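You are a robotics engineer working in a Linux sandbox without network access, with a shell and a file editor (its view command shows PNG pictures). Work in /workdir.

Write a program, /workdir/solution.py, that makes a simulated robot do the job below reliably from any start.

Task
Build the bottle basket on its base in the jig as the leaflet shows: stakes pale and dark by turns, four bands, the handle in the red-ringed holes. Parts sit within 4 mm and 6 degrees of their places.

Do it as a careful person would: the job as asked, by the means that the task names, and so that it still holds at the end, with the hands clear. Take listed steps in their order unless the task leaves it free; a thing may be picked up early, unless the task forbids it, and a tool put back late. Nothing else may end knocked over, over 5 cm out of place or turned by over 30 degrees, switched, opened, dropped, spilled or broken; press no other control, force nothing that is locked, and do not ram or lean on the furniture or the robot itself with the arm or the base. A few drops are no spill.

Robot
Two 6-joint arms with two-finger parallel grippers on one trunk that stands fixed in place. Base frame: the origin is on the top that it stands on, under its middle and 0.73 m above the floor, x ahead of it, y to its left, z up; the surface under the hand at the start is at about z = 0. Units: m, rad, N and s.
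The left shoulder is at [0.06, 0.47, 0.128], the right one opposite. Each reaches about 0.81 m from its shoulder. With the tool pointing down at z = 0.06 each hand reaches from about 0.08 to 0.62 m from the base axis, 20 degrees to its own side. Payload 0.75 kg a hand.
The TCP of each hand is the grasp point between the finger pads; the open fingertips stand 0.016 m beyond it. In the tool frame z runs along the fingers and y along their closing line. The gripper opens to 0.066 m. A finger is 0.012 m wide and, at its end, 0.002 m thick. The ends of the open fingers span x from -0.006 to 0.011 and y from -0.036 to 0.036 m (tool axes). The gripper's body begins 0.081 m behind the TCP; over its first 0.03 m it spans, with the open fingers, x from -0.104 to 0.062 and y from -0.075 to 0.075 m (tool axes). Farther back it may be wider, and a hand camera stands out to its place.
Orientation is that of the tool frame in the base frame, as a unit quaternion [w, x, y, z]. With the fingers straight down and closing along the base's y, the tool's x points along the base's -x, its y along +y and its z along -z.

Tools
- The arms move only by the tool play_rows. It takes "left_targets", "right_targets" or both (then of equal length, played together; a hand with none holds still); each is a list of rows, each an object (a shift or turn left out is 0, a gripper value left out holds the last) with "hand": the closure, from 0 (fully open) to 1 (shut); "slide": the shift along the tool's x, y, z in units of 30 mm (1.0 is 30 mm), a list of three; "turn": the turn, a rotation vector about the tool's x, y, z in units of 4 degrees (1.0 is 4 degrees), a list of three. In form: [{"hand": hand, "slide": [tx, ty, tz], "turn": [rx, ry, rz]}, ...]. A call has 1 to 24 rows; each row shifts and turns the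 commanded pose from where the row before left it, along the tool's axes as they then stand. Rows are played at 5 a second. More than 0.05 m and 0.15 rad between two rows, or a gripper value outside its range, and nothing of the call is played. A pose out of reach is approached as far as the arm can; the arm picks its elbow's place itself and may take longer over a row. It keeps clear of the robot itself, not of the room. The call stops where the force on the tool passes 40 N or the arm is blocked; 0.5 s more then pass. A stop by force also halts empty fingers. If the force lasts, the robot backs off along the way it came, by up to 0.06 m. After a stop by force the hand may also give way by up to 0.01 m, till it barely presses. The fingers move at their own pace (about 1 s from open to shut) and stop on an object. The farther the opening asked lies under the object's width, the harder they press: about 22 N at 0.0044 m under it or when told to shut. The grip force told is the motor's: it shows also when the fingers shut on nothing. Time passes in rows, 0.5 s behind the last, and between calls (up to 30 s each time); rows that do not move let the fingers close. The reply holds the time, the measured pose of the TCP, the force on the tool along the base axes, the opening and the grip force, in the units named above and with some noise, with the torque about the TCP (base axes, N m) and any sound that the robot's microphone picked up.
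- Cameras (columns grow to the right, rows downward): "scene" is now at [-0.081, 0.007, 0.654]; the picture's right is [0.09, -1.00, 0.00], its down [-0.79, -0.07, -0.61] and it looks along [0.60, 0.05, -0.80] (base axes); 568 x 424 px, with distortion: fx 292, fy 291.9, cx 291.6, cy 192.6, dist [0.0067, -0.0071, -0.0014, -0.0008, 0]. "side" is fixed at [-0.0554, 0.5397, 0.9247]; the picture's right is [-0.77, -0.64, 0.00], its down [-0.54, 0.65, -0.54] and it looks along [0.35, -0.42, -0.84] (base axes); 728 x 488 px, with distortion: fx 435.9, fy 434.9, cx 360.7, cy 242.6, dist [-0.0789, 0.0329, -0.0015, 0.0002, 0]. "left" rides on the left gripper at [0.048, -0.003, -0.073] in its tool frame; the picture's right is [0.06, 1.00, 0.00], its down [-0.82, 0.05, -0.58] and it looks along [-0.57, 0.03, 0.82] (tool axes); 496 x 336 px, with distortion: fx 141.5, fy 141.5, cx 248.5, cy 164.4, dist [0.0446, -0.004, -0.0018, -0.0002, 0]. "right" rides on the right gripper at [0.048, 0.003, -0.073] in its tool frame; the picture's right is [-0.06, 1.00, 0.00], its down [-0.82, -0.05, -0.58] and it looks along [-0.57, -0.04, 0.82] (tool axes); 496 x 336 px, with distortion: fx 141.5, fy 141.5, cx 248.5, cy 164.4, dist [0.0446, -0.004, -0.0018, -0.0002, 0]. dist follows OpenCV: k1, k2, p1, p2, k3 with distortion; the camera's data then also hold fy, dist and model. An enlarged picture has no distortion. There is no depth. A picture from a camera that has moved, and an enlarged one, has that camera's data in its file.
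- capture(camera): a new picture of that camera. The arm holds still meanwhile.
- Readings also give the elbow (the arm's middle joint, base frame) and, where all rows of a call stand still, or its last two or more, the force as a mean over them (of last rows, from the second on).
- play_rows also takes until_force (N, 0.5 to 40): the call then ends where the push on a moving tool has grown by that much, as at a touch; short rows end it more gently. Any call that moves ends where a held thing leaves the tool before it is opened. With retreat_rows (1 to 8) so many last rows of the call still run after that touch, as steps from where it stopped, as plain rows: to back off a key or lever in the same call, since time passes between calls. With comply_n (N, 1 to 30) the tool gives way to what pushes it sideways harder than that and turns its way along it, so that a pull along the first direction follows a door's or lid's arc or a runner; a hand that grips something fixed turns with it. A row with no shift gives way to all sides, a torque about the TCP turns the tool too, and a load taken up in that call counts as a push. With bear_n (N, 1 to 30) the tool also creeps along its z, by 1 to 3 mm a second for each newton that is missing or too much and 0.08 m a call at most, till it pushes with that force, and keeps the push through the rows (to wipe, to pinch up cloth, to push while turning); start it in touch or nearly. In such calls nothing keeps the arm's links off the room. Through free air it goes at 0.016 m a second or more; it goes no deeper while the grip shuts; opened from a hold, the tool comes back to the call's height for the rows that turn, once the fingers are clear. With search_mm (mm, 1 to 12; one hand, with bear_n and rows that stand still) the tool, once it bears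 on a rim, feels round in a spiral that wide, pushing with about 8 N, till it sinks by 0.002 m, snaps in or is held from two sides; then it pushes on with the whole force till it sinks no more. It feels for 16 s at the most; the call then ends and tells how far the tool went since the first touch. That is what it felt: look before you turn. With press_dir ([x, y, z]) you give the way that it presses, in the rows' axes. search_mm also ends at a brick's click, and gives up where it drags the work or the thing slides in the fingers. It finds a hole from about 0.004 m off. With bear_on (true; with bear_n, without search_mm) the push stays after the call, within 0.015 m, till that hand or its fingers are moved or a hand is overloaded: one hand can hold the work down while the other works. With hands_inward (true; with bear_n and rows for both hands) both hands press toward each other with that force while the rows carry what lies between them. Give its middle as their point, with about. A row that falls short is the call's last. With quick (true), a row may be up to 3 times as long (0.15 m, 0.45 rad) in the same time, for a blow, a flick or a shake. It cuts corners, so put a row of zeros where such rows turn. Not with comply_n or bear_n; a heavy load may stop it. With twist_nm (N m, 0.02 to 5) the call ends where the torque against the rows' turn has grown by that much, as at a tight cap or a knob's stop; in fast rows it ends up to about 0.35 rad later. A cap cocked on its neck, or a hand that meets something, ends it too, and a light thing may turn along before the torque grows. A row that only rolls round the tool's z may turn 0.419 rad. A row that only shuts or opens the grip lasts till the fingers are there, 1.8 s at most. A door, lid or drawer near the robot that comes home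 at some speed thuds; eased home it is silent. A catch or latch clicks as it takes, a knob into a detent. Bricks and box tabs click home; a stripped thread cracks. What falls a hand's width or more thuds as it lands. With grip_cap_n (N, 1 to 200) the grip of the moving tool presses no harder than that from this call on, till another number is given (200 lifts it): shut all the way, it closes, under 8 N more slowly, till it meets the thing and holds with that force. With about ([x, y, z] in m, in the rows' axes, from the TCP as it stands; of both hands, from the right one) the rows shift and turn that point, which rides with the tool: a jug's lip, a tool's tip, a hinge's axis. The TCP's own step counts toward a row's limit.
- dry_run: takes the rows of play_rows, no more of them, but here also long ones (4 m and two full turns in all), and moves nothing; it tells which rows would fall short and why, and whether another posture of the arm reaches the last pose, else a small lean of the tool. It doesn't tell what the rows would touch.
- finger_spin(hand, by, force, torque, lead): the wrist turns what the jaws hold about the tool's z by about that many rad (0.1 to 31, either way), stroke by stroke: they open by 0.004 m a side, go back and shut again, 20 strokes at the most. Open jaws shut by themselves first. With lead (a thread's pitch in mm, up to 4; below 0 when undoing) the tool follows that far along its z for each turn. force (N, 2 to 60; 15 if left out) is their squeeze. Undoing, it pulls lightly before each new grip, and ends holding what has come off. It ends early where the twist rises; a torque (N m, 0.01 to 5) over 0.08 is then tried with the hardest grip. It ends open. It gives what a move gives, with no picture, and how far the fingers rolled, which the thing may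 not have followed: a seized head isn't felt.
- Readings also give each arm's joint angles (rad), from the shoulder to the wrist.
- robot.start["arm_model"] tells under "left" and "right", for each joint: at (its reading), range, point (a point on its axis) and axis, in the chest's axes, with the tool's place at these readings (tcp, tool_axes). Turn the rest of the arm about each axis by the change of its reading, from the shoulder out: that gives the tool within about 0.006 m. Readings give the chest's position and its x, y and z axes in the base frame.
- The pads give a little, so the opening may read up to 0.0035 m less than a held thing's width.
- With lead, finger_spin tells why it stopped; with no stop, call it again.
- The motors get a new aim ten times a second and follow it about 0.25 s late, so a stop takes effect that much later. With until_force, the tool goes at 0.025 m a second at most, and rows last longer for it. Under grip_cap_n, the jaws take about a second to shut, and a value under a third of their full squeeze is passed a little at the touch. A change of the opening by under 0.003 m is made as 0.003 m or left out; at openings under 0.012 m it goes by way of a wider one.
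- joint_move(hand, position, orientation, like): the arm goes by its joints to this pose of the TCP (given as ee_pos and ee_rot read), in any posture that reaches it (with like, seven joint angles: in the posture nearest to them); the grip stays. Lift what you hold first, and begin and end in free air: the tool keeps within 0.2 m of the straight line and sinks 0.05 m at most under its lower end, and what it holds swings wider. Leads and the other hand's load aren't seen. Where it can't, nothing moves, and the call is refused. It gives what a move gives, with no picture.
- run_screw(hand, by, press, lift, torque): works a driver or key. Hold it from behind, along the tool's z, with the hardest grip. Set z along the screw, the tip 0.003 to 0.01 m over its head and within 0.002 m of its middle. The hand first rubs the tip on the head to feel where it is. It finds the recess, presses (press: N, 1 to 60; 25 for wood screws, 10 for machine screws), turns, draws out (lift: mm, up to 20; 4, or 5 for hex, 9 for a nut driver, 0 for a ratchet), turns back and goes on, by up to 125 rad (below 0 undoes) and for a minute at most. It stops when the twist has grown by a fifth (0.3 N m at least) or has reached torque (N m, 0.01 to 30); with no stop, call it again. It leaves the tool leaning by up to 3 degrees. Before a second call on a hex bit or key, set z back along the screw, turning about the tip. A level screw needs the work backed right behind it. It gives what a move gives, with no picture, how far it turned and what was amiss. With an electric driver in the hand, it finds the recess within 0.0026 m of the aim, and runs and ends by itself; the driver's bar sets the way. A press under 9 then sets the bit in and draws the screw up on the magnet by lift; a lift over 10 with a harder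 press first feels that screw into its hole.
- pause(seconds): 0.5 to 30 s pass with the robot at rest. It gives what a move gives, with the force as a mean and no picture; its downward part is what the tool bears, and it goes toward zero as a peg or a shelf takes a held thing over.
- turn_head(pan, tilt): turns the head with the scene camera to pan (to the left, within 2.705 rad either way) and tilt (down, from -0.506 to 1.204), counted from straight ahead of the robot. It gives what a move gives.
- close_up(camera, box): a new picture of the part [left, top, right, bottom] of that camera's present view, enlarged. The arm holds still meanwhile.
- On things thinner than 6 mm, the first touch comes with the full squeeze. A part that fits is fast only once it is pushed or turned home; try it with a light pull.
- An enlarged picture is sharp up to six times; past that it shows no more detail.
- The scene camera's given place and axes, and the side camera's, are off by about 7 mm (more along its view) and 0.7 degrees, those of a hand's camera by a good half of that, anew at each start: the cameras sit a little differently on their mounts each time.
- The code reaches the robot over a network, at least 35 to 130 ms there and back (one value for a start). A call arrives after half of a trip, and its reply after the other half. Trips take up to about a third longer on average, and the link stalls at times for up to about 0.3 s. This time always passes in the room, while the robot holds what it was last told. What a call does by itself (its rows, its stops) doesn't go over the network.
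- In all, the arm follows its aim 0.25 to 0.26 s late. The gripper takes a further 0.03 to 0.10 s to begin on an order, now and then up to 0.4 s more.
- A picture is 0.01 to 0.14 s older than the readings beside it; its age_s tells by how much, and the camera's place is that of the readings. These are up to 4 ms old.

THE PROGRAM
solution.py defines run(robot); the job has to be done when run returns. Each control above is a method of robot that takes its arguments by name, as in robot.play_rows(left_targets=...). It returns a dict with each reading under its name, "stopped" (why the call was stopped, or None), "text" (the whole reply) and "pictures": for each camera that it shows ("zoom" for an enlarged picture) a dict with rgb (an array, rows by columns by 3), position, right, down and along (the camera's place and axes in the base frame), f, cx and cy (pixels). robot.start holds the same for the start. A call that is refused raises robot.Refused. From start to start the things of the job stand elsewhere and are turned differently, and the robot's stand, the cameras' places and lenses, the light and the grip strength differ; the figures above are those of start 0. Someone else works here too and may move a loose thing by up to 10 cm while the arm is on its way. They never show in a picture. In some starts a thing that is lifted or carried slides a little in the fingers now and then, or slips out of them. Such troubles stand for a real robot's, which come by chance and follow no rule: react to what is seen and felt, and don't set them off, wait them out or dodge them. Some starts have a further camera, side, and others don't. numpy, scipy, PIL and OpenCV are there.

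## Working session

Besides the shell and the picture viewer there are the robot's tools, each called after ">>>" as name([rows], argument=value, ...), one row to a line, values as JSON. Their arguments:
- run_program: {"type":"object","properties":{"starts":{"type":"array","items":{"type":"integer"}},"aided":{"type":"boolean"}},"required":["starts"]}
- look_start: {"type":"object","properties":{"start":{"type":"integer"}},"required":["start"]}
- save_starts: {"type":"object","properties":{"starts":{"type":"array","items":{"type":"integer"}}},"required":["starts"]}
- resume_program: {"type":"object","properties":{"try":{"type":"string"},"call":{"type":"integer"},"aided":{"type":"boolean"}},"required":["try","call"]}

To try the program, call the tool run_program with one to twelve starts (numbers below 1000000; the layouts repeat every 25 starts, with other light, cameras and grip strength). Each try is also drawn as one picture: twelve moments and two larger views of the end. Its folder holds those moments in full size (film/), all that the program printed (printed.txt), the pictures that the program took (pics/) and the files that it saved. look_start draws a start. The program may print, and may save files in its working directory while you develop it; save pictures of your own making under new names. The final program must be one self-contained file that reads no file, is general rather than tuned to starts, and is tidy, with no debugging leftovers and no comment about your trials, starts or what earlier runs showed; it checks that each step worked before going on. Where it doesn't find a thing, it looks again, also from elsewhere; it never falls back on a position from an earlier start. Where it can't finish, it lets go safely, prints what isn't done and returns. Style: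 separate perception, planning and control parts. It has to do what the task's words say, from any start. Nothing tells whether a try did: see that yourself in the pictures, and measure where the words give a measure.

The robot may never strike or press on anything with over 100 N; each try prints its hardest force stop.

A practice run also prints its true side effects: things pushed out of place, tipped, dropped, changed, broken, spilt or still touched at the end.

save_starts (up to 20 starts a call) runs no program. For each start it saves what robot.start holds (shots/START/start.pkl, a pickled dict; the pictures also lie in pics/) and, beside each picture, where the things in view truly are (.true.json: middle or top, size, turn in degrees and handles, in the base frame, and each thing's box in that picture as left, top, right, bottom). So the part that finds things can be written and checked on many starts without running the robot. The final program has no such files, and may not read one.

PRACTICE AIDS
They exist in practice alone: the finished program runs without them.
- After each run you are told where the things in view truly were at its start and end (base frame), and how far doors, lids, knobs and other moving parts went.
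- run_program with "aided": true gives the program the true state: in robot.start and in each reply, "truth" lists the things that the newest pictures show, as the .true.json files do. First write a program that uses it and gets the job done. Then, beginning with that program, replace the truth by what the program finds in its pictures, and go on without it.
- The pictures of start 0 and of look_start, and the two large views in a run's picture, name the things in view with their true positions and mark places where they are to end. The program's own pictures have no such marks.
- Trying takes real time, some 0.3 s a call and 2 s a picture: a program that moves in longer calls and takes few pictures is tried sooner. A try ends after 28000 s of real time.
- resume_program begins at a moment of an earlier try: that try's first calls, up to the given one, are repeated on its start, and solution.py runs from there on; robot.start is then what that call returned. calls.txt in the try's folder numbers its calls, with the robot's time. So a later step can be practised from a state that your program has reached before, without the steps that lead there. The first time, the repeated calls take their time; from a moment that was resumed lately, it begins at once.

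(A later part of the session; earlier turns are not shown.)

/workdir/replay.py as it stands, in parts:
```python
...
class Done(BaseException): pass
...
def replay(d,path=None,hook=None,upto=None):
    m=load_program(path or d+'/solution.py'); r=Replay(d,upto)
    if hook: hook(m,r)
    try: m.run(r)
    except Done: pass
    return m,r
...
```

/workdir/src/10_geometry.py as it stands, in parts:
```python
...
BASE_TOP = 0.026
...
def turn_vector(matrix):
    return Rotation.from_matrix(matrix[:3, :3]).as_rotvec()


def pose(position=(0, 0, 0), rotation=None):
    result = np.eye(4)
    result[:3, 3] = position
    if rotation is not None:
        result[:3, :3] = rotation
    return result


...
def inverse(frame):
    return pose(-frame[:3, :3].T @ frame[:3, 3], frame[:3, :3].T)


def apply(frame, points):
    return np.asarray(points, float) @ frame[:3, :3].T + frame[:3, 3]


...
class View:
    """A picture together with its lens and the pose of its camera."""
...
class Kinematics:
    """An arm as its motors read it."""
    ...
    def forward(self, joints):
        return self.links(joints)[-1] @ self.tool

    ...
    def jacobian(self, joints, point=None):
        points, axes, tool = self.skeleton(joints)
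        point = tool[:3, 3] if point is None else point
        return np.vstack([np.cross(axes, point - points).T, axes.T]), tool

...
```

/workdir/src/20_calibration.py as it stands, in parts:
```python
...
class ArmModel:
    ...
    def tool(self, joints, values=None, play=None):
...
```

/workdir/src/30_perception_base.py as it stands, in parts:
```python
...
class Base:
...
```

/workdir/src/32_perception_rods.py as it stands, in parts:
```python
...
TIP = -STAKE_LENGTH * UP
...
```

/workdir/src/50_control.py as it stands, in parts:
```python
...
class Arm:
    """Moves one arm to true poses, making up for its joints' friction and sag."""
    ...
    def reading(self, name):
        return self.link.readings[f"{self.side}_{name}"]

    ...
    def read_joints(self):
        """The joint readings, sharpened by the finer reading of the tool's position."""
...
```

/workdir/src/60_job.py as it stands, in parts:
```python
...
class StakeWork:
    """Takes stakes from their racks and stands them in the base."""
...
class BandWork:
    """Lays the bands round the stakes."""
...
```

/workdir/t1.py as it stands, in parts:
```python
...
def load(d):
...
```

```bash
cd /workdir && cat > q16.py <<'E'
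import pickle,sys
s,log=pickle.load(open('runs/031_start29/rec.pkl','rb'))
for i in range(88,108):
    n,k,r=log[i]
    t=[x for x in r.get('truth',[]) if 'stake' in x['name']]
    print(i+1,n,list(r.get('pictures',{})),len(r.get('truth',[])),[x for x in t if abs(x['centre'][0]-0.355)<0.08 and abs(x['centre'][1]-0.06)<0.09])
print(log[95][2]['text'])
E
python3 q16.py; cat replay.py; cat q11.py q12.py
```

```text
89 play_rows [] 16 [{'name': 'dark stake', 'centre': [0.394, 0.098, 0.1], 'size': [0.007, 0.007, 0.126], 'yaw': -42.0, 'tilt': 1, 'foot_top_z': [0.037, 0.163]}]
90 play_rows [] 16 [{'name': 'dark stake', 'centre': [0.395, 0.097, 0.096], 'size': [0.007, 0.007, 0.126], 'yaw': -42.0, 'tilt': 1, 'foot_top_z': [0.033, 0.159]}]
91 play_rows [] 16 [{'name': 'dark stake', 'centre': [0.391, 0.096, 0.104], 'size': [0.007, 0.007, 0.126], 'yaw': -42.0, 'tilt': 0, 'foot_top_z': [0.041, 0.167]}]
92 play_rows [] 16 [{'name': 'dark stake', 'centre': [0.394, 0.095, 0.106], 'size': [0.007, 0.007, 0.126], 'yaw': -42.0, 'tilt': 1, 'foot_top_z': [0.043, 0.169]}]
93 play_rows [] 16 [{'name': 'dark stake', 'centre': [0.395, 0.097, 0.105], 'size': [0.007, 0.007, 0.126], 'yaw': -42.0, 'tilt': 1, 'foot_top_z': [0.042, 0.168]}]
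94 play_rows [] 16 [{'name': 'dark stake', 'centre': [0.394, 0.098, 0.1], 'size': [0.007, 0.007, 0.126], 'yaw': -42.0, 'tilt': 1, 'foot_top_z': [0.037, 0.163]}]
95 play_rows [] 16 [{'name': 'dark stake', 'centre': [0.393, 0.097, 0.098], 'size': [0.007, 0.007, 0.126], 'yaw': -42.0, 'tilt': 1, 'foot_top_z': [0.035, 0.161]}]
96 play_rows [] 16 [{'name': 'dark stake', 'centre': [0.393, 0.098, 0.091], 'size': [0.007, 0.007, 0.126], 'yaw': -42.0, 'tilt': 1, 'foot_top_z': [0.028, 0.154]}]
97 play_rows [] 16 [{'name': 'dark stake', 'centre': [0.393, 0.099, 0.089], 'size': [0.007, 0.007, 0.126], 'yaw': -43.0, 'tilt': 0, 'foot_top_z': [0.026, 0.152]}]
98 play_rows [] 16 [{'name': 'dark stake', 'centre': [0.393, 0.098, 0.11], 'size': [0.007, 0.007, 0.126], 'yaw': -43.0, 'tilt': 0, 'foot_top_z': [0.047, 0.174]}]
99 play_rows [] 16 [{'name': 'dark stake', 'centre': [0.354, 0.059, 0.115], 'size': [0.007, 0.007, 0.126], 'yaw': -43.0, 'tilt': 0, 'foot_top_z': [0.052, 0.178]}]
100 close_up ['zoom'] 16 [{'name': 'dark stake', 'centre': [0.354, 0.059, 0.115], 'size': [0.007, 0.007, 0.126], 'yaw': -43.0, 'tilt': 0, 'foot_top_z': [0.052, 0.178]}]
101 play_rows [] 16 [{'name': 'dark stake', 'centre': [0.39, 0.097, 0.112], 'size': [0.007, 0.007, 0.126], 'yaw': -43.0, 'tilt': 0, 'foot_top_z': [0.049, 0.175]}]
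102 play_rows [] 16 [{'name': 'dark stake', 'centre': [0.392, 0.099, 0.112], 'size': [0.007, 0.007, 0.126], 'yaw': -43.0, 'tilt': 1, 'foot_top_z': [0.049, 0.175]}]
103 play_rows [] 16 [{'name': 'dark stake', 'centre': [0.392, 0.098, 0.105], 'size': [0.007, 0.007, 0.126], 'yaw': -43.0, 'tilt': 1, 'foot_top_z': [0.042, 0.168]}]
104 play_rows [] 16 [{'name': 'dark stake', 'centre': [0.394, 0.097, 0.1], 'size': [0.007, 0.007, 0.126], 'yaw': -43.0, 'tilt': 1, 'foot_top_z': [0.037, 0.163]}]
105 play_rows [] 16 [{'name': 'dark stake', 'centre': [0.393, 0.097, 0.093], 'size': [0.007, 0.007, 0.126], 'yaw': -43.0, 'tilt': 0, 'foot_top_z': [0.03, 0.156]}]
106 play_rows [] 16 [{'name': 'dark stake', 'centre': [0.393, 0.097, 0.089], 'size': [0.007, 0.007, 0.126], 'yaw': -43.0, 'tilt': 0, 'foot_top_z': [0.026, 0.152]}]
107 play_rows [] 16 [{'name': 'dark stake', 'centre': [0.394, 0.098, 0.089], 'size': [0.007, 0.007, 0.126], 'yaw': -44.0, 'tilt': 1, 'foot_top_z': [0.026, 0.152]}]
108 play_rows [] 16 [{'name': 'dark stake', 'centre': [0.394, 0.097, 0.108], 'size': [0.007, 0.007, 0.126], 'yaw': -44.0, 'tilt': 2, 'foot_top_z': [0.045, 0.171]}]
clock: 114.0
left_ee_pos: [0.3913, 0.4158, 0.3153]
left_ee_rot: [0.22, 0.12, 0.968, 0.012]
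left_contact_force: [0.2, -0.4, -0.4]
left_moment: [-0.05, 0.03, 0.0]
left_opening: 0.066
left_gripper_force: 0.0
left_joint angles: [0.194, -0.337, 0.0, 1.689, -0.054, 1.347, -0.052]
left_elbow: [0.0181, 0.4779, 0.4311]
right_ee_pos: [0.3936, 0.0926, 0.1537]
right_ee_rot: [0.296, -0.454, 0.817, 0.197]
right_contact_force: [0.1, 1.6, 2.2]
right_moment: [-0.1, 0.01, 0.03]
right_opening: 0.0058
right_gripper_force: 21.1
right_joint angles: [1.021, 0.623, 0.0, 1.061, 0.072, 0.733, -0.026]
right_elbow: [0.177, -0.2791, 0.337]
right joints allow a turn about the tool's z of: [2.967, -2.967]
chest position: [-0.0, -0.0001, 0.128]
chest axes: [[1.0, 0.0, 0.0], [0.0, 1.0, 0.0], [0.0, 0.0, 1.0]]
head pan, tilt: [0.08, 0.937]
import pickle,glob,cv2,sys,numpy as np
class Refused(Exception): pass
class Done(BaseException): pass
class Replay:
    replaying=True; Refused=Refused
    def __init__(s,d,upto=None):
        s.start,s.all=pickle.load(open(d+'/rec.pkl','rb')); s.log=[]; s.upto=upto or len(s.all)
        s.files=[f for f in sorted(glob.glob(d+'/pics/*.png'),key=lambda f:(int(f.split('/')[-1].split('_')[0]),f)) if not f.split('/')[-1].startswith('000')]
        s.index={}; k=0
        for i,(n,a,r) in enumerate(s.all):
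            for c in sorted(r.get('pictures',{})): s.index[i,c]=s.files[k] if k<len(s.files) else None; k+=1
    def reply(s,i):
        n,a,r=s.all[i]; r=dict(r); r['pictures']={c:dict(p,rgb=cv2.imread(s.index[i,c])[:,:,::-1].copy()) for c,p in r.get('pictures',{}).items()}; return r
    def __getattr__(s,name):
        def call(**k):
            i=len(s.log)
            if i>=s.upto: raise Done()
            if s.all[i][0]!=name: print('DIVERGED at',i,name,s.all[i][0]); raise Done()
            s.log.append(s.all[i])
            if 'refused' in s.all[i][2]: raise Refused(s.all[i][2]['refused'])
            return s.reply(i)
        return call
def load_program(path):
    g={'__name__':'sol'}; import types; m=types.ModuleType('sol'); sys.modules['sol']=m; exec(compile(open(path).read(),path,'exec'),m.__dict__); return m
def replay(d,path=None,hook=None,upto=None):
    m=load_program(path or d+'/solution.py'); r=Replay(d,upto)
    if hook: hook(m,r)
    try: m.run(r)
    except Done: pass
    return m,r
if __name__=='__main__': replay(sys.argv[1],sys.argv[2] if len(sys.argv)>2 else None)
import sys,io,contextlib
from replay import *
def one(d):
    out=[]
    def hook(m,r):
        od=m.Arm.drive
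        def dr(s,postures,learning=0.25):
            j0=s.joints.copy(); a0=s.aim.copy(); sag=s.sag.copy(); od(s,postures,learning)
            held=None if s.load is None else s.load.held.copy()
            out.append(dict(call=len(r.log),side=s.side,j0=j0,a0=a0,want=postures[-1],aim=s.aim.copy(),got=s.joints.copy(),sag=sag,trend=s.trend.copy(),learn=learning,n=len(postures),name=None if s.load is None else s.load.name,held=held,
                            Tw=s.model.tool(postures[-1]),Tg=s.model.tool(s.joints),J=None if held is None else s.kinematics.jacobian(s.joints,m.apply(s.kinematics.forward(s.joints)@held,m.TIP))[0]))
        m.Arm.drive=dr
    with contextlib.redirect_stdout(io.StringIO()): replay(d,hook=hook,upto=int(760))
    pickle.dump(out,open('v/dr_%s.pkl'%d.split('/')[-1],'wb')); return len(out)
if __name__=='__main__':
    from multiprocessing import Pool
    print(Pool(2).map(one,sys.argv[1:]))
from lib import *
D=pickle.load(open('v/dr_%s.pkl'%sys.argv[1],'rb'))
f=lambda v:' '.join('%6.1f'%(x*1e3) for x in v)
first=True
for d in D:
    if int(sys.argv[2])<=d['call']<=int(sys.argv[3]) and d['held'] is not None:
        w,g=d['Tw']@d['held'],d['Tg']@d['held']
        if first: print(d['got']); print(w[:3,:3].T@d['J'][:3]); first=False
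        print(d['call'],'z%6.1f'%(apply(w,TIP)[2]*1e3-26),'e',f((apply(g,TIP)-apply(w,TIP))@w[:3,:3]),'| got-want',f(d['got']-d['want']),'| daim',f((d['aim']-d['a0'])[[1,2,4]]),'| dgot',f((d['got']-d['j0'])[[1,2,4]]),'| got-aim',f((d['got']-d['aim'])[[1,2,4]]))
```

```bash
cd /workdir && cat > q17.py <<'E'
import sys,io,contextlib
from replay import *
def one(d):
    out=[]; cur=[None]
    def hook(m,r):
        od=m.Arm.drive; op=m.Arm.pass_edge; oi=m.StakeWork.insert; oh=m.StakeWork.has_entered; ob=m.BandWork.set_next; om=m.StakeWork.measure_held
        def truth(s):
            c=m.apply(s.carried,m.TIP/2)
            t=[np.array(x['centre']) for x in s.link.readings.get('truth',[]) if 'stake' in x['name']]
            return min(t,key=lambda p:np.linalg.norm(p-c)) if t else c*np.nan
        def dr(s,postures,learning=0.25):
            j0=s.joints.copy(); a0=s.aim.copy(); od(s,postures,learning)
            if cur[0] is not None and s.load is not None:
                cur[0]['steps'].append(dict(call=len(r.log),F=s.carried,W=s.model.tool(postures[-1])@s.load.held,true=truth(s),j0=j0,a0=a0,want=postures[-1],aim=s.aim.copy(),got=s.joints.copy(),sag=s.sag.copy(),
                    force=s.reading('contact_force'),J=s.kinematics.jacobian(s.joints,m.apply(s.kinematics.forward(s.joints)@s.load.held,m.TIP))[0]))
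        def ins(s,arm,hole):
            r.hole=hole; r.n=0; oi(s,arm,hole)
        def mh(s,arm):
            before=arm.carried; f=om(s,arm); r.meas=dict(call=len(r.log),F=f,true=truth(arm),held0=arm.load.held.copy(),pose=arm.pose,j=arm.joints.copy()); 
            if out and 'next' not in out[-1] and r.n>0: out[-1]['next']=r.meas
            return f
        def pe(s,target,points,tolerance=0.001):
            cur[0]=dict(run=d[-2:],side=s.side,hole=r.hole,n=r.n,target=target@s.load.held,steps=[],meas=r.meas,held=s.load.held.copy()); r.n+=1
            ok=op(s,target,points,tolerance); cur[0]['ok']=ok; out.append(cur[0]); cur[0]=None; return ok
        def stop(s): raise Done()
        m.Arm.drive=dr; m.Arm.pass_edge=pe; m.StakeWork.insert=ins; m.BandWork.set_next=stop; m.StakeWork.measure_held=mh
    with contextlib.redirect_stdout(io.StringIO()): replay(d,hook=hook)
    pickle.dump(out,open('v/pe_%s.pkl'%d.split('/')[-1],'wb')); return len(out)
if __name__=='__main__':
    from multiprocessing import Pool
    print(Pool(2).map(one,sys.argv[1:],1))
E
time OMP_NUM_THREADS=1 OPENBLAS_NUM_THREADS=1 python3 q17.py runs/031_start*
```

```text
[29, 25, 30, 21, 40, 25, 36, 32, 22, 27, 37, 52]
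real	4m21.160s
user	7m48.683s
sys	0m14.534s
```

```bash
cd /workdir && cat > q18.py <<'E'
from lib import *
import glob
np.set_printoptions(precision=1,suppress=True,linewidth=200)
A=[a for f in sorted(glob.glob('v/pe_031*.pkl')) for a in pickle.load(open(f,'rb'))]
f=lambda v:' '.join('%5.1f'%(x*1e3) for x in np.ravel(v))
rows=[]
for a in A:
    ax=a['target'][:3,:3]; S=a['steps']
    k=[i for i,s in enumerate(S) if apply(s['W'],TIP)[2]<BASE_TOP-0.003][0]
    free=S[max(0,k-5):k]
    cerr=np.mean([(s['true']-apply(s['F'],TIP/2))@ax for s in free],axis=0)
    rel=lambda s:(apply(s['F'],TIP)-a['hole'])@ax
    a.update(cerr=cerr,hov=rel(S[k-1]),s1=rel(S[k]),s2=rel(S[k+1]),k=k)
    a['in']=apply(S[-1]['F'],TIP)[2]<BASE_TOP-0.005 and S[-1]['true'][2]<BASE_TOP+0.063-0.003
    if a['n']==0 or len(sys.argv)>1: print(a['run'],a['side'][0],a['n'],'%4d'%S[k]['call'],'IN ' if a['in'] else '-- ','cerr',f(cerr),'| hov',f(a['hov']),'| s1',f(a['s1']),'| s2',f(a['s2']))
pickle.dump(A,open('v/A.pkl','wb'))
E
python3 q18.py | awk 'NR<=75'
```

```text
25 r 0   96 IN  cerr   2.0   5.2  -0.2 | hov  -0.9   0.0   7.5 | s1  -2.3   0.7  -4.4 | s2  -2.3   0.6  -7.6
25 r 0  121 IN  cerr   2.1   5.9  -1.1 | hov  -1.4  -0.4   7.4 | s1  -0.6  -0.1  -2.8 | s2  -1.5   0.1  -7.4
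25 r 0  151 IN  cerr   2.7   4.6  -0.3 | hov  -1.9   0.2   2.9 | s1  -2.1   0.7  -4.6 | s2  -1.7   0.2 -10.5
25 r 0  176 IN  cerr   2.1   5.5  -0.5 | hov  -1.6   0.4   7.3 | s1  -1.2  -0.3  -1.8 | s2  -1.2  -0.3  -7.3
25 r 0  206 IN  cerr   3.3   5.0  -0.5 | hov  -2.1   0.2   6.5 | s1  -1.0  -0.2  -3.0 | s2  -1.6  -0.3  -7.8
25 r 0  231 IN  cerr   2.7   5.3  -0.4 | hov  -1.3   0.7   8.3 | s1  -1.7   0.5  -1.2 | s2  -2.1   0.3  -7.4
25 l 0  261 --  cerr  -7.5   1.1  -0.1 | hov  -1.9  -0.6   6.2 | s1   0.2  -0.6   0.9 | s2   2.9  -0.2   0.9
25 l 0  361 IN  cerr  -5.7   3.7  -0.6 | hov  -1.3   0.7   8.3 | s1  -0.6   0.4  -1.8 | s2  -0.6   0.4  -8.0
25 l 0  386 --  cerr  -6.8   3.6  -0.3 | hov  -1.3   1.6   5.1 | s1   2.3   1.4   0.8 | s2   4.9   0.9   0.7
25 l 0  427 --  cerr  -8.1   2.1   0.5 | hov  -1.5   0.1   6.7 | s1  -1.7   0.3  -0.0 | s2   3.0   1.0   0.3
25 l 0  502 --  cerr  -6.7   0.4  -0.9 | hov  -1.0  -0.7   4.8 | s1   4.4   0.3   1.4 | s2   7.0   0.6   1.3
25 l 0  564 --  cerr  -7.2   1.8  -0.1 | hov  -1.6  -0.1   5.9 | s1   1.7   0.7   1.0 | s2   6.3   0.8   0.5
25 l 0  614 IN  cerr  -5.6   3.6  -0.8 | hov  -1.0   0.5   4.9 | s1   0.1   0.1  -2.8 | s2   0.4   0.5  -7.2
25 l 0  649 --  cerr  -7.4   1.6   0.1 | hov  -1.6   0.1   4.5 | s1   1.6  -0.7   1.0 | s2   6.6  -0.3   0.6
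26 r 0   86 --  cerr -10.7  -1.1   0.4 | hov  -2.7  -0.6   2.6 | s1  -0.5   0.1   0.3 | s2   1.6  -0.0   0.2
26 r 0  151 IN  cerr  -9.9  -1.9  -0.8 | hov  -2.3  -0.4   4.9 | s1  -0.7   0.1  -2.4 | s2  -0.6  -0.2  -7.7
26 r 0  181 --  cerr  -9.9   0.0  -0.1 | hov  -1.1  -0.5   8.5 | s1   0.2  -0.8   0.9 | s2   4.7  -0.9   0.7
26 r 0  236 IN  cerr -10.0  -2.2   0.3 | hov  -1.3   0.2   7.4 | s1  -0.2   0.4  -2.3 | s2  -0.1   0.3  -7.9
26 r 0  261 --  cerr -10.3  -0.4  -0.2 | hov  -1.1  -0.1   4.8 | s1   1.4  -0.4   1.2 | s2   5.6  -1.4   0.9
26 r 0  316 --  cerr -10.5  -1.4  -0.3 | hov  -2.1   0.2   4.3 | s1   4.1   0.4   0.5 | s2   7.6  -0.0   0.4
26 l 0  376 IN  cerr   3.0  -9.2   1.7 | hov  -2.1   0.9   4.3 | s1  -1.6  -0.1  -0.7 | s2  -1.3  -0.1  -6.2
26 l 0  415 IN  cerr  -2.1 -10.0   0.5 | hov  -1.8   1.7   6.4 | s1  -1.3   1.0  -4.0 | s2  -2.7   1.3  -9.5
26 l 0  440 IN  cerr  -0.5  -9.8   1.8 | hov  -1.0   0.5   7.3 | s1  -0.9  -0.6  -1.5 | s2  -0.9   0.5  -7.4
26 l 0  465 --  cerr   3.3  -9.5   1.9 | hov  -3.0   0.1   5.2 | s1  -0.9  -1.4  -1.4 | s2   1.6  -1.4  -1.5
26 l 0  503 IN  cerr   7.7  -6.5   1.4 | hov  -1.8  -0.9   5.2 | s1  -2.1  -1.4  -0.1 | s2  -1.1  -0.6  -2.4
26 l 0  539 IN  cerr   3.9  -9.0   1.1 | hov  -2.0   0.4   4.8 | s1  -1.5   0.4  -0.7 | s2  -0.8   0.7  -5.6
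26 l 0  569 IN  cerr  -1.0  -9.7   0.8 | hov  -1.2   0.9   7.4 | s1  -1.6   0.7  -0.3 | s2  -0.6   0.7  -5.7
26 l 0  604 IN  cerr   4.4  -9.0  -0.3 | hov  -1.2   0.3   5.8 | s1  -1.2   0.4  -4.0 | s2  -0.7   0.4  -7.8
28 r 0   86 IN  cerr -14.5  -1.5   0.5 | hov  -2.6  -0.1   5.5 | s1  -1.6  -0.8  -1.1 | s2  -1.0  -0.6  -3.6
28 r 0  117 IN  cerr -14.3  -2.0   0.3 | hov  -3.1  -0.3   4.4 | s1  -1.5   0.3  -0.8 | s2  -0.8   0.3  -4.4
28 r 0  158 IN  cerr -13.7   0.3  -0.0 | hov  -1.3  -0.2   7.1 | s1  -2.3  -0.6  -3.3 | s2  -2.5  -0.9  -8.9
28 r 0  188 IN  cerr -14.2  -2.0   0.6 | hov  -2.0  -0.9   8.4 | s1  -0.2  -0.9  -0.8 | s2   0.1  -1.0  -6.1
28 r 0  213 IN  cerr -13.9  -0.1   0.7 | hov  -2.5  -0.4   4.8 | s1  -1.7  -0.3  -2.9 | s2  -1.0   0.2  -4.5
28 r 0  259 IN  cerr -14.4  -0.7   0.5 | hov  -0.7  -0.4   7.1 | s1  -1.1   0.2  -0.8 | s2  -1.0  -0.1  -7.1
28 l 0  294 --  cerr   4.7 -10.9  -0.7 | hov  -1.1  -0.2   7.3 | s1   0.3   0.3   1.2 | s2   4.3   0.1   1.3
28 l 0  394 IN  cerr  -0.7 -13.0  -0.6 | hov  -2.0   1.6   4.5 | s1   3.4  -0.7   1.0 | s2  -0.3  -0.2  -8.6
28 l 0  424 --  cerr   1.3 -12.8  -1.3 | hov  -0.8   1.0   8.0 | s1   0.1   0.3   2.2 | s2   4.7  -0.8   1.5
28 l 0  503 IN  cerr   5.0 -11.4  -0.6 | hov  -1.8  -0.7   7.4 | s1   0.1  -0.7  -2.7 | s2  -0.2  -0.3  -7.7
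28 l 0  528 --  cerr   8.0  -7.9   0.2 | hov  -2.1  -0.5   6.5 | s1   1.7  -0.1   0.8 | s2   4.9   0.2   0.4
28 l 0  598 IN  cerr   3.6 -12.3  -0.5 | hov  -2.3  -0.7   7.0 | s1  -3.1  -1.2  -5.4 | s2  -1.5  -0.7  -8.9
28 l 0  623 --  cerr   0.6 -12.6  -0.4 | hov  -1.4   1.6   4.3 | s1   3.8   0.8   0.8 | s2   6.6  -0.8   0.6
28 l 0  720 --  cerr   5.4 -10.5  -0.4 | hov  -1.8   0.4   5.2 | s1   2.2   0.6   0.8 | s2   6.8   0.3   0.6
29 r 0   96 --  cerr  -6.0   9.7   1.0 | hov  -2.8   0.5   8.4 | s1  -1.1   1.5   1.4 | s2   0.8   1.7  -0.5
29 r 0  238 --  cerr  -4.3   9.6  -0.2 | hov  -2.1  -0.6   5.9 | s1   2.0  -0.2   0.4 | s2   4.0   0.0   0.2
29 r 0  284 --  cerr  -3.5  10.1  -0.2 | hov  -3.0  -0.2   3.8 | s1  -0.4   0.1   0.7 | s2   2.4   0.1   0.4
29 r 0  349 --  cerr  -4.3   9.8  -0.7 | hov  -2.9   0.2   5.4 | s1   2.0  -0.8   1.3 | s2   3.6  -0.9   0.9
29 r 0  389 --  cerr  -2.7   9.8  -1.2 | hov  -2.6  -0.6   6.7 | s1   0.4  -0.5   1.5 | s2   3.9  -0.7   1.2
29 r 0  444 IN  cerr  -3.7   9.9  -0.5 | hov  -2.0  -0.6   6.3 | s1   0.1  -1.1   3.3 | s2   0.3  -0.3  -4.8
30 r 0   81 --  cerr   1.6  -1.3   0.9 | hov  -2.2  -0.2   6.6 | s1  -0.5  -0.3  -0.4 | s2   2.2  -0.5  -0.3
30 r 0  118 --  cerr   1.7  -1.5   0.6 | hov  -2.3  -0.5   7.0 | s1   1.8  -0.0   0.0 | s2   4.1   0.0  -0.1
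30 r 0  205 IN  cerr   1.3  -1.6   0.5 | hov  -1.1  -0.3   7.8 | s1  -1.2  -0.3  -0.3 | s2  -0.6  -1.7  -4.6
30 r 0  231 --  cerr   1.6  -1.7   0.9 | hov  -1.7   0.4   7.9 | s1  -1.0   0.8  -0.2 | s2   3.4   0.7  -0.3
30 r 0  291 IN  cerr   1.5  -1.5   0.2 | hov  -1.6  -0.2   6.7 | s1  -1.0  -0.1   0.9 | s2  -1.3  -1.1  -6.6
30 r 0  316 IN  cerr   1.5  -1.2   0.4 | hov  -2.3  -0.0   4.8 | s1  -0.4  -0.5  -2.6 | s2  -1.6  -0.0  -9.2
30 l 0  352 --  cerr  -0.4   1.3   1.4 | hov  -2.2   0.1   5.2 | s1   0.4  -0.1  -0.6 | s2   2.4  -0.1  -0.9
30 l 0  429 IN  cerr   0.4   0.6   1.9 | hov  -1.3   1.0   6.6 | s1  -0.2   1.6  -2.4 | s2   0.0   1.3  -6.2
30 l 0  464 IN  cerr   0.3   0.7   1.1 | hov  -1.5   1.7   4.9 | s1  -0.6   1.4  -3.0 | s2  -1.5   0.7  -9.1
30 l 0  497 --  cerr  -0.3   0.7   0.3 | hov  -1.5  -0.0   5.6 | s1   0.2   0.5   0.2 | s2   5.1   0.9   0.1
30 l 0  588 --  cerr  -2.2   0.5   1.2 | hov  -2.0  -0.5   6.7 | s1   0.2  -0.8  -0.5 | s2   4.4   0.8  -0.4
30 l 0  708 --  cerr   0.1   0.6   0.2 | hov  -1.4   0.5   4.3 | s1   1.4   0.8   0.5 | s2   5.6   1.3   0.1
30 l 0  808 IN  cerr   1.4   1.6   0.4 | hov  -1.7   1.3   5.3 | s1  -1.8   1.1  -4.5 | s2  -1.7   1.0  -8.4
31 r 0   86 IN  cerr   1.5  10.4  -1.6 | hov  -1.3   0.4   6.4 | s1  -1.0   0.6  -3.1 | s2  -1.5  -0.0  -5.9
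31 r 0  111 IN  cerr  -0.7  10.4  -0.1 | hov  -2.8  -0.1   4.5 | s1  -1.1   0.3  -1.7 | s2  -2.3   0.5  -6.6
31 r 0  136 IN  cerr   0.7  10.0  -0.0 | hov  -2.9   0.2   4.0 | s1  -1.1   0.3  -4.2 | s2   0.1   0.0  -7.3
31 r 0  166 --  cerr  -0.4  10.5  -0.1 | hov  -2.4  -0.2   6.5 | s1   1.8  -1.4   0.8 | s2   6.8  -1.1   0.6
31 r 0  227 IN  cerr   1.3  10.5   0.2 | hov  -2.8   0.4   4.4 | s1  -0.7   0.4  -2.7 | s2  -1.1  -0.1  -6.6
31 r 0  267 IN  cerr   0.7  10.2   0.1 | hov  -1.7  -0.9   9.0 | s1  -0.6  -0.0  -3.7 | s2  -0.8   0.1  -7.4
31 l 0  297 --  cerr -11.6  -1.8   0.1 | hov  -2.7  -0.3   4.4 | s1  -0.1  -0.1   0.6 | s2   2.9   0.8   0.3
31 l 0  337 IN  cerr -11.5   2.7   0.0 | hov  -1.4   1.0   6.6 | s1  -0.3   0.3  -2.8 | s2  -0.9   0.3  -5.6
31 l 0  372 --  cerr -11.8  -0.0   0.1 | hov  -2.7   1.3   5.4 | s1   1.6   0.7   0.5 | s2   3.9   0.4  -2.9
31 l 0  441 IN  cerr -11.0  -3.7   0.3 | hov  -1.6  -0.4   7.9 | s1  -1.3  -0.3  -1.0 | s2  -0.5  -0.7  -7.0
31 l 0  466 --  cerr  -9.4  -5.7   0.4 | hov  -2.1  -0.5   6.7 | s1   0.8   1.8   0.4 | s2   1.4   1.7   0.4
31 l 0  541 --  cerr -11.1  -2.3  -0.0 | hov  -2.4  -0.8   8.3 | s1   1.6  -0.0   0.6 | s2   4.7   0.7   0.1
31 l 0  591 --  cerr -11.9   1.6   0.1 | hov  -1.8   0.2   8.7 | s1   0.2   0.8   0.9 | s2   4.2   0.3   0.7
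31 l 0  626 IN  cerr -10.5  -3.9  -0.1 | hov  -1.4  -0.5   5.0 | s1  -0.8  -0.9  -3.0 | s2  -1.3  -0.6  -7.4
```

```bash
cd /workdir && cat > q19.py <<'E'
from lib import *
import glob,collections
A=pickle.load(open('v/A.pkl','rb'))
f=lambda v:' '.join('%5.1f'%(x*1e3) for x in np.ravel(v))
for run in sorted({a['run'] for a in A}):
    B=[a for a in A if a['run']==run]
    s,log=pickle.load(open('runs/031_start%s/rec.pkl'%run,'rb'))
    last=B[-1]['steps'][-1]['call']
    st=pickle.load(open('runs/031_start%s/states.pkl'%run,'rb'))['states']; sc=list(st.values())[-1]['scene']; base=Base(*sc['base'])
    off=np.mean([a['meas']['true']-apply(a['meas']['F'],TIP/2) for a in B if a['meas']['F'] is not None],axis=0)
    T=[t for t in log[min(len(log)-1,last+6)][2].get('truth',[]) if 'stake' in t['name'] and t['tilt']<5 and np.linalg.norm((t['centre']-base.centre-off)[:2])<0.07]
    d=np.array([min((t['centre']-h for h in base.holes),key=lambda v:np.linalg.norm((v-off)[:2])) for t in T])
    print(run,'vision off',f(off),' seated off',f(d.mean(0)[:2]),'sd',f(d.std(0)[:2]),len(T))
    for side in('right','left'):
        C=[a for a in B if a['side']==side and a['meas']['F'] is not None]
        if not C: continue
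        so=np.r_[d.mean(0)[:2],0]
        m=np.array([(a['meas']['true']-apply(a['meas']['F'],TIP/2)-so)@a['target'][:3,:3] for a in C])
        h=np.array([a['cerr']-so@a['target'][:3,:3] for a in C])
        for a in C: a['so']=so
        print('    ',side[0],'%d/%d'%(sum(a['in'] for a in C),len(C)),'meas err',f(m.mean(0)),'sd',f(m.std(0)),'| hover err',f(h.mean(0)),'sd',f(h.std(0)))
pickle.dump(A,open('v/A.pkl','wb'))
E
python3 q19.py
```

```text
25 vision off  -4.2   5.2   0.1  seated off  -3.0   6.0 sd   0.7   1.0 14
     r 6/6 meas err  -2.4   0.5   0.1 sd   0.2   0.3   0.4 | hover err  -1.3  -0.3  -0.5 sd   0.2   0.2   0.3
     l 8/23 meas err  -0.3  -1.1   0.1 sd   1.1   0.3   0.8 | hover err   0.0   0.9  -0.7 sd   1.1   0.7   0.7
26 vision off  -5.3  -7.7   0.6  seated off  -5.4  -7.9 sd   0.7   0.7 14
     r 6/16 meas err   0.3  -0.5   0.0 sd   0.7   0.5   0.9 | hover err  -0.2  -1.1  -0.6 sd   0.7   0.2   0.5
     l 8/9 meas err  -1.1  -0.2   1.5 sd   0.4   0.5   0.5 | hover err   0.2  -0.2   1.1 sd   0.5   0.2   0.7
28 vision off  -6.1 -12.9  -0.4  seated off  -6.6 -12.8 sd   0.5   0.9 14
     r 6/6 meas err  -0.7  -0.2   0.6 sd   0.5   0.3   0.3 | hover err   0.2  -0.6   0.4 sd   0.3   0.2   0.2
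     l 8/24 meas err   0.5   0.4  -0.7 sd   1.2   0.4   1.1 | hover err  -0.3   1.7  -1.5 sd   1.5   0.2   1.0
29 vision off -11.5   0.0   0.3  seated off -10.0   2.0 sd   0.0   0.0 5
     r 5/21 meas err  -2.5   0.2   0.3 sd   5.2   0.4   0.8 | hover err  -3.5   0.2  -0.0 sd   5.2   0.3   0.8
30 vision off   3.0  -0.2  -0.5  seated off   2.7   0.4 sd   0.8   0.8 13
     r 6/12 meas err   0.3  -0.2  -0.1 sd   0.5   0.2   0.5 | hover err   0.2   0.7   0.6 sd   0.4   0.2   0.5
     l 7/28 meas err   0.9  -0.2  -0.6 sd   1.3   0.4   0.6 | hover err  -0.3  -1.4   0.1 sd   1.3   0.5   0.7
31 vision off  -9.4   6.5   0.6  seated off  -8.7   6.1 sd   0.8   0.9 14
     r 6/8 meas err  -0.4   0.1   0.2 sd   0.6   0.2   0.6 | hover err   0.1  -0.3  -0.2 sd   0.6   0.1   0.5
     l 8/17 meas err  -1.1  -0.2   0.8 sd   0.5   0.3   0.5 | hover err  -1.0   0.8  -0.1 sd   0.5   0.4   0.4
36 vision off   3.4   5.5  -0.0  seated off   3.8   5.2 sd   0.8   1.1 14
     r 6/16 meas err   0.4  -0.5  -0.6 sd   1.0   0.5   0.8 | hover err   1.3  -2.1  -0.5 sd   1.0   0.4   0.6
     l 8/20 meas err  -1.0  -0.7   0.5 sd   1.1   0.4   0.8 | hover err  -0.2   0.5  -0.4 sd   1.2   0.5   0.7
37 vision off   3.6  -9.9   0.4  seated off   4.1  -9.7 sd   0.9   1.1 14
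     r 6/9 meas err  -1.1   0.0   0.9 sd   0.6   0.4   0.5 | hover err  -0.4  -0.8   0.1 sd   0.4   0.1   0.5
     l 8/23 meas err  -0.4  -0.3   0.2 sd   0.9   0.3   0.6 | hover err  -0.0   1.1  -0.9 sd   1.1   0.5   0.7
38 vision off  -2.3  10.1   0.1  seated off  -2.2  10.3 sd   1.1   0.9 14
     r 6/8 meas err  -0.5  -0.3   0.1 sd   0.5   0.2   0.4 | hover err   0.1   0.3   0.4 sd   0.5   0.2   0.3
     l 8/14 meas err  -0.2  -0.1   0.0 sd   0.8   0.3   0.8 | hover err  -0.9   0.0   0.0 sd   0.7   0.3   0.7
40 vision off   2.6  -1.6   0.1  seated off   3.1  -1.9 sd   0.6   0.4 14
     r 6/14 meas err  -0.1   0.1  -0.0 sd   0.9   0.3   0.7 | hover err  -1.0   0.3   0.1 sd   0.8   0.3   0.6
     l 8/13 meas err  -1.0  -0.2   0.3 sd   0.6   0.3   0.6 | hover err  -0.1  -1.3   0.8 sd   0.7   0.4   0.5
41 vision off  -5.8   6.0  -0.4  seated off  -6.4   4.6 sd   1.6   1.2 5
     r 6/37 meas err   1.5   0.0  -0.4 sd   2.8   0.5   0.8 | hover err   1.0   1.4  -0.3 sd   2.8   0.3   0.8
42 vision off  -7.7  -4.1  -0.5  seated off  -8.3  -3.2 sd   2.0   1.7 11
     r 6/7 meas err  -1.5  -0.7   0.9 sd   0.5   0.3   0.3 | hover err  -0.1   0.3   1.5 sd   0.4   0.1   0.5
     l 7/45 meas err   1.0   0.2  -0.8 sd   2.6   0.4   0.8 | hover err  -0.3   0.5  -1.4 sd   2.8   0.4   0.7
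```

```bash
cd /workdir && cat > q20.py <<'E'
import sys,io,contextlib
from replay import *
def one(d):
    out=[]
    def hook(m,r):
        ol=m.Arm.look
        def look(s,points,margin=0.0):
            j0=s.joints.copy(); F0=None if s.load is None else s.carried; v=ol(s,points,margin)
            if F0 is not None: out.append((len(r.log),s.side,(s.joints-j0)*1e3,(m.apply(s.carried,[m.TOP,m.TIP])-m.apply(F0,[m.TOP,m.TIP]))@F0[:3,:3]*1e3, (s.read_joints()-j0)*1e3))
            return v
        m.Arm.look=look
    with contextlib.redirect_stdout(io.StringIO()): replay(d,hook=hook,upto=200)
    return out
if __name__=='__main__':
    from multiprocessing import Pool
    np.set_printoptions(precision=1,suppress=True,linewidth=200)
    for o in Pool(2).map(one,sys.argv[1:],1):
        for x in o: print(x[0],x[1],x[2],x[3].ravel(),x[4])
        print()
E
OMP_NUM_THREADS=1 OPENBLAS_NUM_THREADS=1 python3 q20.py runs/031_start36 runs/031_start30; sed -n '/^class Kinematics/,/^class [A-Z]/p' src/10_geometry.py
```

```text
75 right [-2.4  1.8 -0.9 -1.2 -2.6  0.4] [ 0.7 -1.6 -0.4  0.9 -1.7 -0.3] [0. 0. 0. 0. 0. 0.]
89 right [-2.   1.6 -1.9  0.2 -1.2  1.5] [ 0.5 -1.3 -0.1  0.7 -1.2 -0.1] [0. 0. 0. 0. 0. 0.]
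106 right [-2.   1.1 -1.  -1.  -1.9  2. ] [ 0.6 -1.3  0.   0.8 -1.2  0. ] [0. 0. 0. 0. 0. 0.]
134 right [-1.9  2.4 -2.7 -0.8 -1.1  2.1] [ 0.7 -1.3 -0.3  0.9 -1.3 -0.3] [0. 0. 0. 0. 0. 0.]
151 right [-2.4  1.5  0.2 -0.4 -3.4 -0.1] [ 0.4 -1.6 -0.7  0.6 -1.7 -0.7] [0. 0. 0. 0. 0. 0.]
176 right [-1.8  1.5 -2.4 -0.2 -0.8  0.8] [ 0.5 -1.2  0.1  0.7 -1.2  0.1] [0. 0. 0. 0. 0. 0.]
185 right [-2.4  1.2 -0.8 -0.9 -2.   0.3] [ 0.5 -1.7 -0.2  0.7 -1.8 -0.2] [0. 0. 0. 0. 0. 0.]

75 right [ 1.9 -1.5  2.4 -1.7 -2.6  3.5] [-0.2  0.9  0.2  0.   1.   0.2] [0. 0. 0. 0. 0. 0.]
85 right [ 1.6 -1.9  0.7  0.3  1.1  1.8] [-0.4  1.   0.7 -0.4  1.2  0.7] [0. 0. 0. 0. 0. 0.]
93 right [ 1.6 -2.   0.4 -0.6  0.9  2. ] [-0.2  0.9  1.  -0.2  1.   1. ] [0. 0. 0. 0. 0. 0.]
110 right [ 1.7 -1.4  0.4  0.1 -0.9  2.8] [-0.1  1.   0.8  0.1  1.3  0.8] [0. 0. 0. 0. 0. 0.]
112 right [ 1.7 -1.5  0.2 -1.4  1.   1.4] [-0.4  0.7  0.8 -0.3  0.7  0.8] [0. 0. 0. 0. 0. 0.]
122 right [ 1.6 -2.7  2.2 -1.5 -0.9  2.6] [-0.5  0.7  0.8 -0.3  0.7  0.8] [0. 0. 0. 0. 0. 0.]
137 right [ 2.4 -1.2  1.  -2.4 -0.8  4.2] [-0.2  1.1  0.5 -0.   1.1  0.5] [0. 0. 0. 0. 0. 0.]
147 right [ 1.9 -2.7  2.4 -1.1 -0.7  3. ] [-0.6  0.9  0.7 -0.4  1.   0.7] [0. 0. 0. 0. 0. 0.]
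170 right [ 1.7 -2.2  0.9 -0.5 -0.1  2.4] [-0.2  1.   1.  -0.   1.2  1. ] [0. 0. 0. 0. 0. 0.]
187 right [ 2.4 -1.9  1.5  0.4 -0.7  2.2] [-0.1  1.5  0.6 -0.   1.7  0.6] [0. 0. 0. 0. 0. 0.]
189 right [ 2.4 -1.6 -0.3 -1.4  0.2  3.3] [0.  1.2 1.1 0.2 1.2 1.1] [0. 0. 0. 0. 0. 0.]

class Kinematics:
    """An arm as its motors read it."""

    JOINTS = [0, 1, 3, 4, 5, 6]     # the third of the seven listed joints does not move

    def __init__(self, model, chest):
        self.rest = np.array(model["at"])[self.JOINTS]
        self.limits = np.array(model["range"])[self.JOINTS]
        self.points = apply(chest, np.array(model["point"])[self.JOINTS])
        self.axes = unit(np.array(model["axis"])[self.JOINTS]) @ chest[:3, :3].T
        tool_axes = Rotation.from_matrix(np.array(model["tool_axes"]).T).as_matrix()
        self.tool = chest @ pose(model["tcp"], tool_axes)
        self.shoulder = self.points[1]

    def links(self, joints):
        """The motion of each link away from the rest posture."""
        motion, motions = np.eye(4), []
        for point, axis, angle in zip(self.points, self.axes, joints - self.rest):
            rotation = turn(axis * angle)
            motion = motion @ pose(point - rotation @ point, rotation)
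            motions.append(motion)
        return np.array(motions)

    def forward(self, joints):
        return self.links(joints)[-1] @ self.tool

    def skeleton(self, joints):
        """Points on the six joint axes, those axes, and the tool pose."""
        links = self.links(joints)
        points = np.einsum("nij,nj->ni", links[:, :3, :3], self.points) + links[:, :3, 3]
        return points, np.einsum("nij,nj->ni", links[:, :3, :3], self.axes), links[-1] @ self.tool

    def jacobian(self, joints, point=None):
        points, axes, tool = self.skeleton(joints)
        point = tool[:3, 3] if point is None else point
        return np.vstack([np.cross(axes, point - points).T, axes.T]), tool

    def solve(self, target, seed):
        """Joint angles near the seed that reach the target, or None."""
        joints = np.array(seed, float)
        for _ in range(40):
            jacobian, tool = self.jacobian(joints)
            error = np.r_[target[:3, 3] - tool[:3, 3], turn_vector(target[:3, :3] @ tool[:3, :3].T)]
            if np.abs(error).max() < 1e-6:
                return joints
            step = np.linalg.solve(jacobian.T @ jacobian + 1e-6 * np.eye(6), jacobian.T @ error)
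            joints += step * min(1.0, 0.4 / np.abs(step).max())
        return None
```

```bash
cd /workdir && cat > q21.py <<'E'
from lib import *
np.set_printoptions(precision=2,suppress=True,linewidth=200)
for run in sys.argv[1:]:
    s,log=pickle.load(open('runs/%s/rec.pkl'%run,'rb'))
    def rp(r,side):
        w,x,y,z=r[side+'_ee_rot']; return pose(r[side+'_ee_pos'],Rotation.from_quat([x,y,z,w]).as_matrix())
    def cam(p): return View(dict(p,rgb=np.zeros((4,4,3),np.uint8))).given
    for side in('left','right'):
        S0=inverse(rp(s,side))@cam(s['pictures'][side]); last=s; D=[]; E=[]
        K=Kinematics(s['arm_model'][side],pose(s["chest position"], np.array(s["chest axes"]).T))
        for n,k,r in log:
            if 'left_ee_pos' in r: last=r
            if n=='close_up' and k['camera']==side:
                d=inverse(S0)@inverse(rp(last,side))@cam(r['pictures']['zoom'])
                D.append(np.r_[S0[:3,:3]@d[:3,3],S0[:3,:3]@turn_vector(d)]*1e3)
                e=inverse(rp(last,side))@K.forward(np.array(last[side+'_joint angles'])[K.JOINTS]); E.append(np.r_[e[:3,3],turn_vector(e)]*1e3)
        print(run,side,S0[:3,3]*1e3,len(D),'mean',np.mean(D,0),'sd',np.std(D,0),'\n     fk',np.mean(E,0),np.std(E,0))
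print([ (n,list(r)) for n,k,r in log if n=='close_up'][0]); print({k:v for k,v in s['pictures']['left'].items() if k!='rgb'}); print([r['pictures']['zoom'] for n,k,r in log if n=='close_up' and k['camera']=='left'][0])
E
python3 q21.py 031_start36 031_start30 031_start25; sed -n '/^class View/,/^class [A-Z]/p' src/10_geometry.py | head -50
```

```text
031_start36 left [ 46.26  -4.45 -73.56] 48 mean [-0.43  1.37  0.87  1.55  1.55 -0.21] sd [0.42 0.82 0.38 2.02 1.17 1.2 ] 
     fk [ 0.15  0.06  0.1   0.05 -0.02 -0.31] [0.28 0.29 0.3  1.04 1.05 1.09]
031_start36 right [ 47.     3.86 -73.03] 55 mean [-0.37 -1.24  0.29  1.61 -1.32  1.76] sd [0.31 0.4  0.32 1.5  1.44 1.13] 
     fk [-0.1   0.11  0.17 -0.29  0.16 -0.61] [0.3  0.35 0.34 1.08 1.33 1.24]
031_start30 left [ 48.02  -0.81 -73.26] 70 mean [ 0.66 -1.   -0.99  0.3  -0.19 -0.01] sd [0.41 0.6  0.29 1.07 0.97 0.93] 
     fk [ 0.12  0.09 -0.21 -0.11 -0.04 -0.18] [0.29 0.33 0.28 1.1  1.18 0.98]
031_start30 right [ 48.66   2.51 -72.95] 38 mean [-0.3   0.89 -0.68 -0.75 -0.83  0.53] sd [0.35 0.38 0.21 1.17 1.11 0.9 ] 
     fk [-0.16  0.08 -0.11 -0.01  0.04 -0.16] [0.29 0.31 0.24 1.19 1.05 1.06]
031_start25 left [ 45.92  -3.8  -73.53] 63 mean [0.15 1.59 0.69 0.59 0.87 0.1 ] sd [0.34 0.77 0.44 0.95 1.05 1.09] 
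     fk [ 0.13  0.09 -0.14  0.01  0.15  0.05] [0.29 0.26 0.3  1.15 1.17 1.13]
031_start25 right [ 47.26   3.7  -73.5 ] 45 mean [-0.32 -0.47  0.73  1.49 -0.92  0.57] sd [0.3  0.51 0.31 1.43 1.2  1.11] 
     fk [-0.09  0.14 -0.11  0.24 -0.38 -0.02] [0.31 0.24 0.32 0.89 1.36 1.31]
('close_up', ['stopped', 'text', '5.96 times; it has an f, cx and cy of its own', 'truth', 'pictures'])
{'position': array([0.27, 0.16, 0.33]), 'right': array([-0.05,  1.  ,  0.02]), 'down': array([0.82, 0.04, 0.57]), 'along': array([ 0.56,  0.04, -0.82]), 'f': 141.5, 'cx': 248.5, 'cy': 164.4, 'fy': 141.5, 'dist': array([ 0.04, -0.  , -0.  , -0.  ,  0.  ]), 'model': 'radial', 'age_s': 0.068}
{'position': array([0.22, 0.25, 0.31]), 'right': array([ 0.78,  0.62, -0.03]), 'down': array([ 0.22, -0.24,  0.94]), 'along': array([ 0.58, -0.75, -0.33]), 'f': 699.2, 'cx': 254.8, 'cy': 622.3, 'age_s': 0.099}
class View:
    """A picture together with its lens and the pose of its camera."""

    def __init__(self, picture, frame=None):
        self.picture = picture
        self.height, self.width = picture["rgb"].shape[:2]
        self.focal = np.array([picture["f"], picture.get("fy", picture["f"])], float)
        self.middle = np.array([picture["cx"], picture["cy"]], float)
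        self.distortion = np.asarray(picture.get("dist", np.zeros(5)), float)
        axes = np.stack([picture["right"], picture["down"], picture["along"]], axis=1)
        self.given = pose(picture["position"], Rotation.from_matrix(axes).as_matrix())
        self.frame = self.given if frame is None else frame

    def placed(self, frame):
        return View(self.picture, frame)

    @property
    def eye(self):
        return self.frame[:3, 3]

    def project(self, points, frame=None):
        local = apply(inverse(self.frame if frame is None else frame), points)
        flat = local[..., :2] / np.maximum(local[..., 2:], 1e-3)
        if self.distortion.any():
            k1, k2, p1, p2, _ = self.distortion
            x, y = flat[..., 0], flat[..., 1]
            r2 = np.minimum(x * x + y * y, 6.0)
            gain = 1 + k1 * r2 + k2 * r2 * r2
            flat = np.stack([x * gain + 2 * p1 * x * y + p2 * (r2 + 2 * x * x),
                             y * gain + 2 * p2 * x * y + p1 * (r2 + 2 * y * y)], axis=-1)
        return flat * self.focal + self.middle

    def shows(self, points, margin=1.0):
        pixels = self.project(points)
        limit = np.array([self.width, self.height]) - 1 - margin
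        return ((pixels >= margin) & (pixels <= limit)).all(-1)

    def colours(self, points):
        """The colours seen where these points lie (the border's, outside the picture)."""
        pixels = self.project(points).astype(np.float32)
        rows = pixels.reshape(-1, pixels.shape[-2], 2)
        image = self.picture["rgb"].astype(np.float32)
        parts = [cv2.remap(image, rows[i:i + 30000], None, cv2.INTER_LINEAR,
                           borderMode=cv2.BORDER_REPLICATE) for i in range(0, len(rows), 30000)]
        return np.concatenate(parts).reshape(pixels.shape[:-1] + (3,))

    def box_around(self, points, margin):
        """A box inside the picture, of the picture's shape, that holds these points and a margin."""
        size = np.array([self.width, self.height], float)
        pixels = self.project(points)
```

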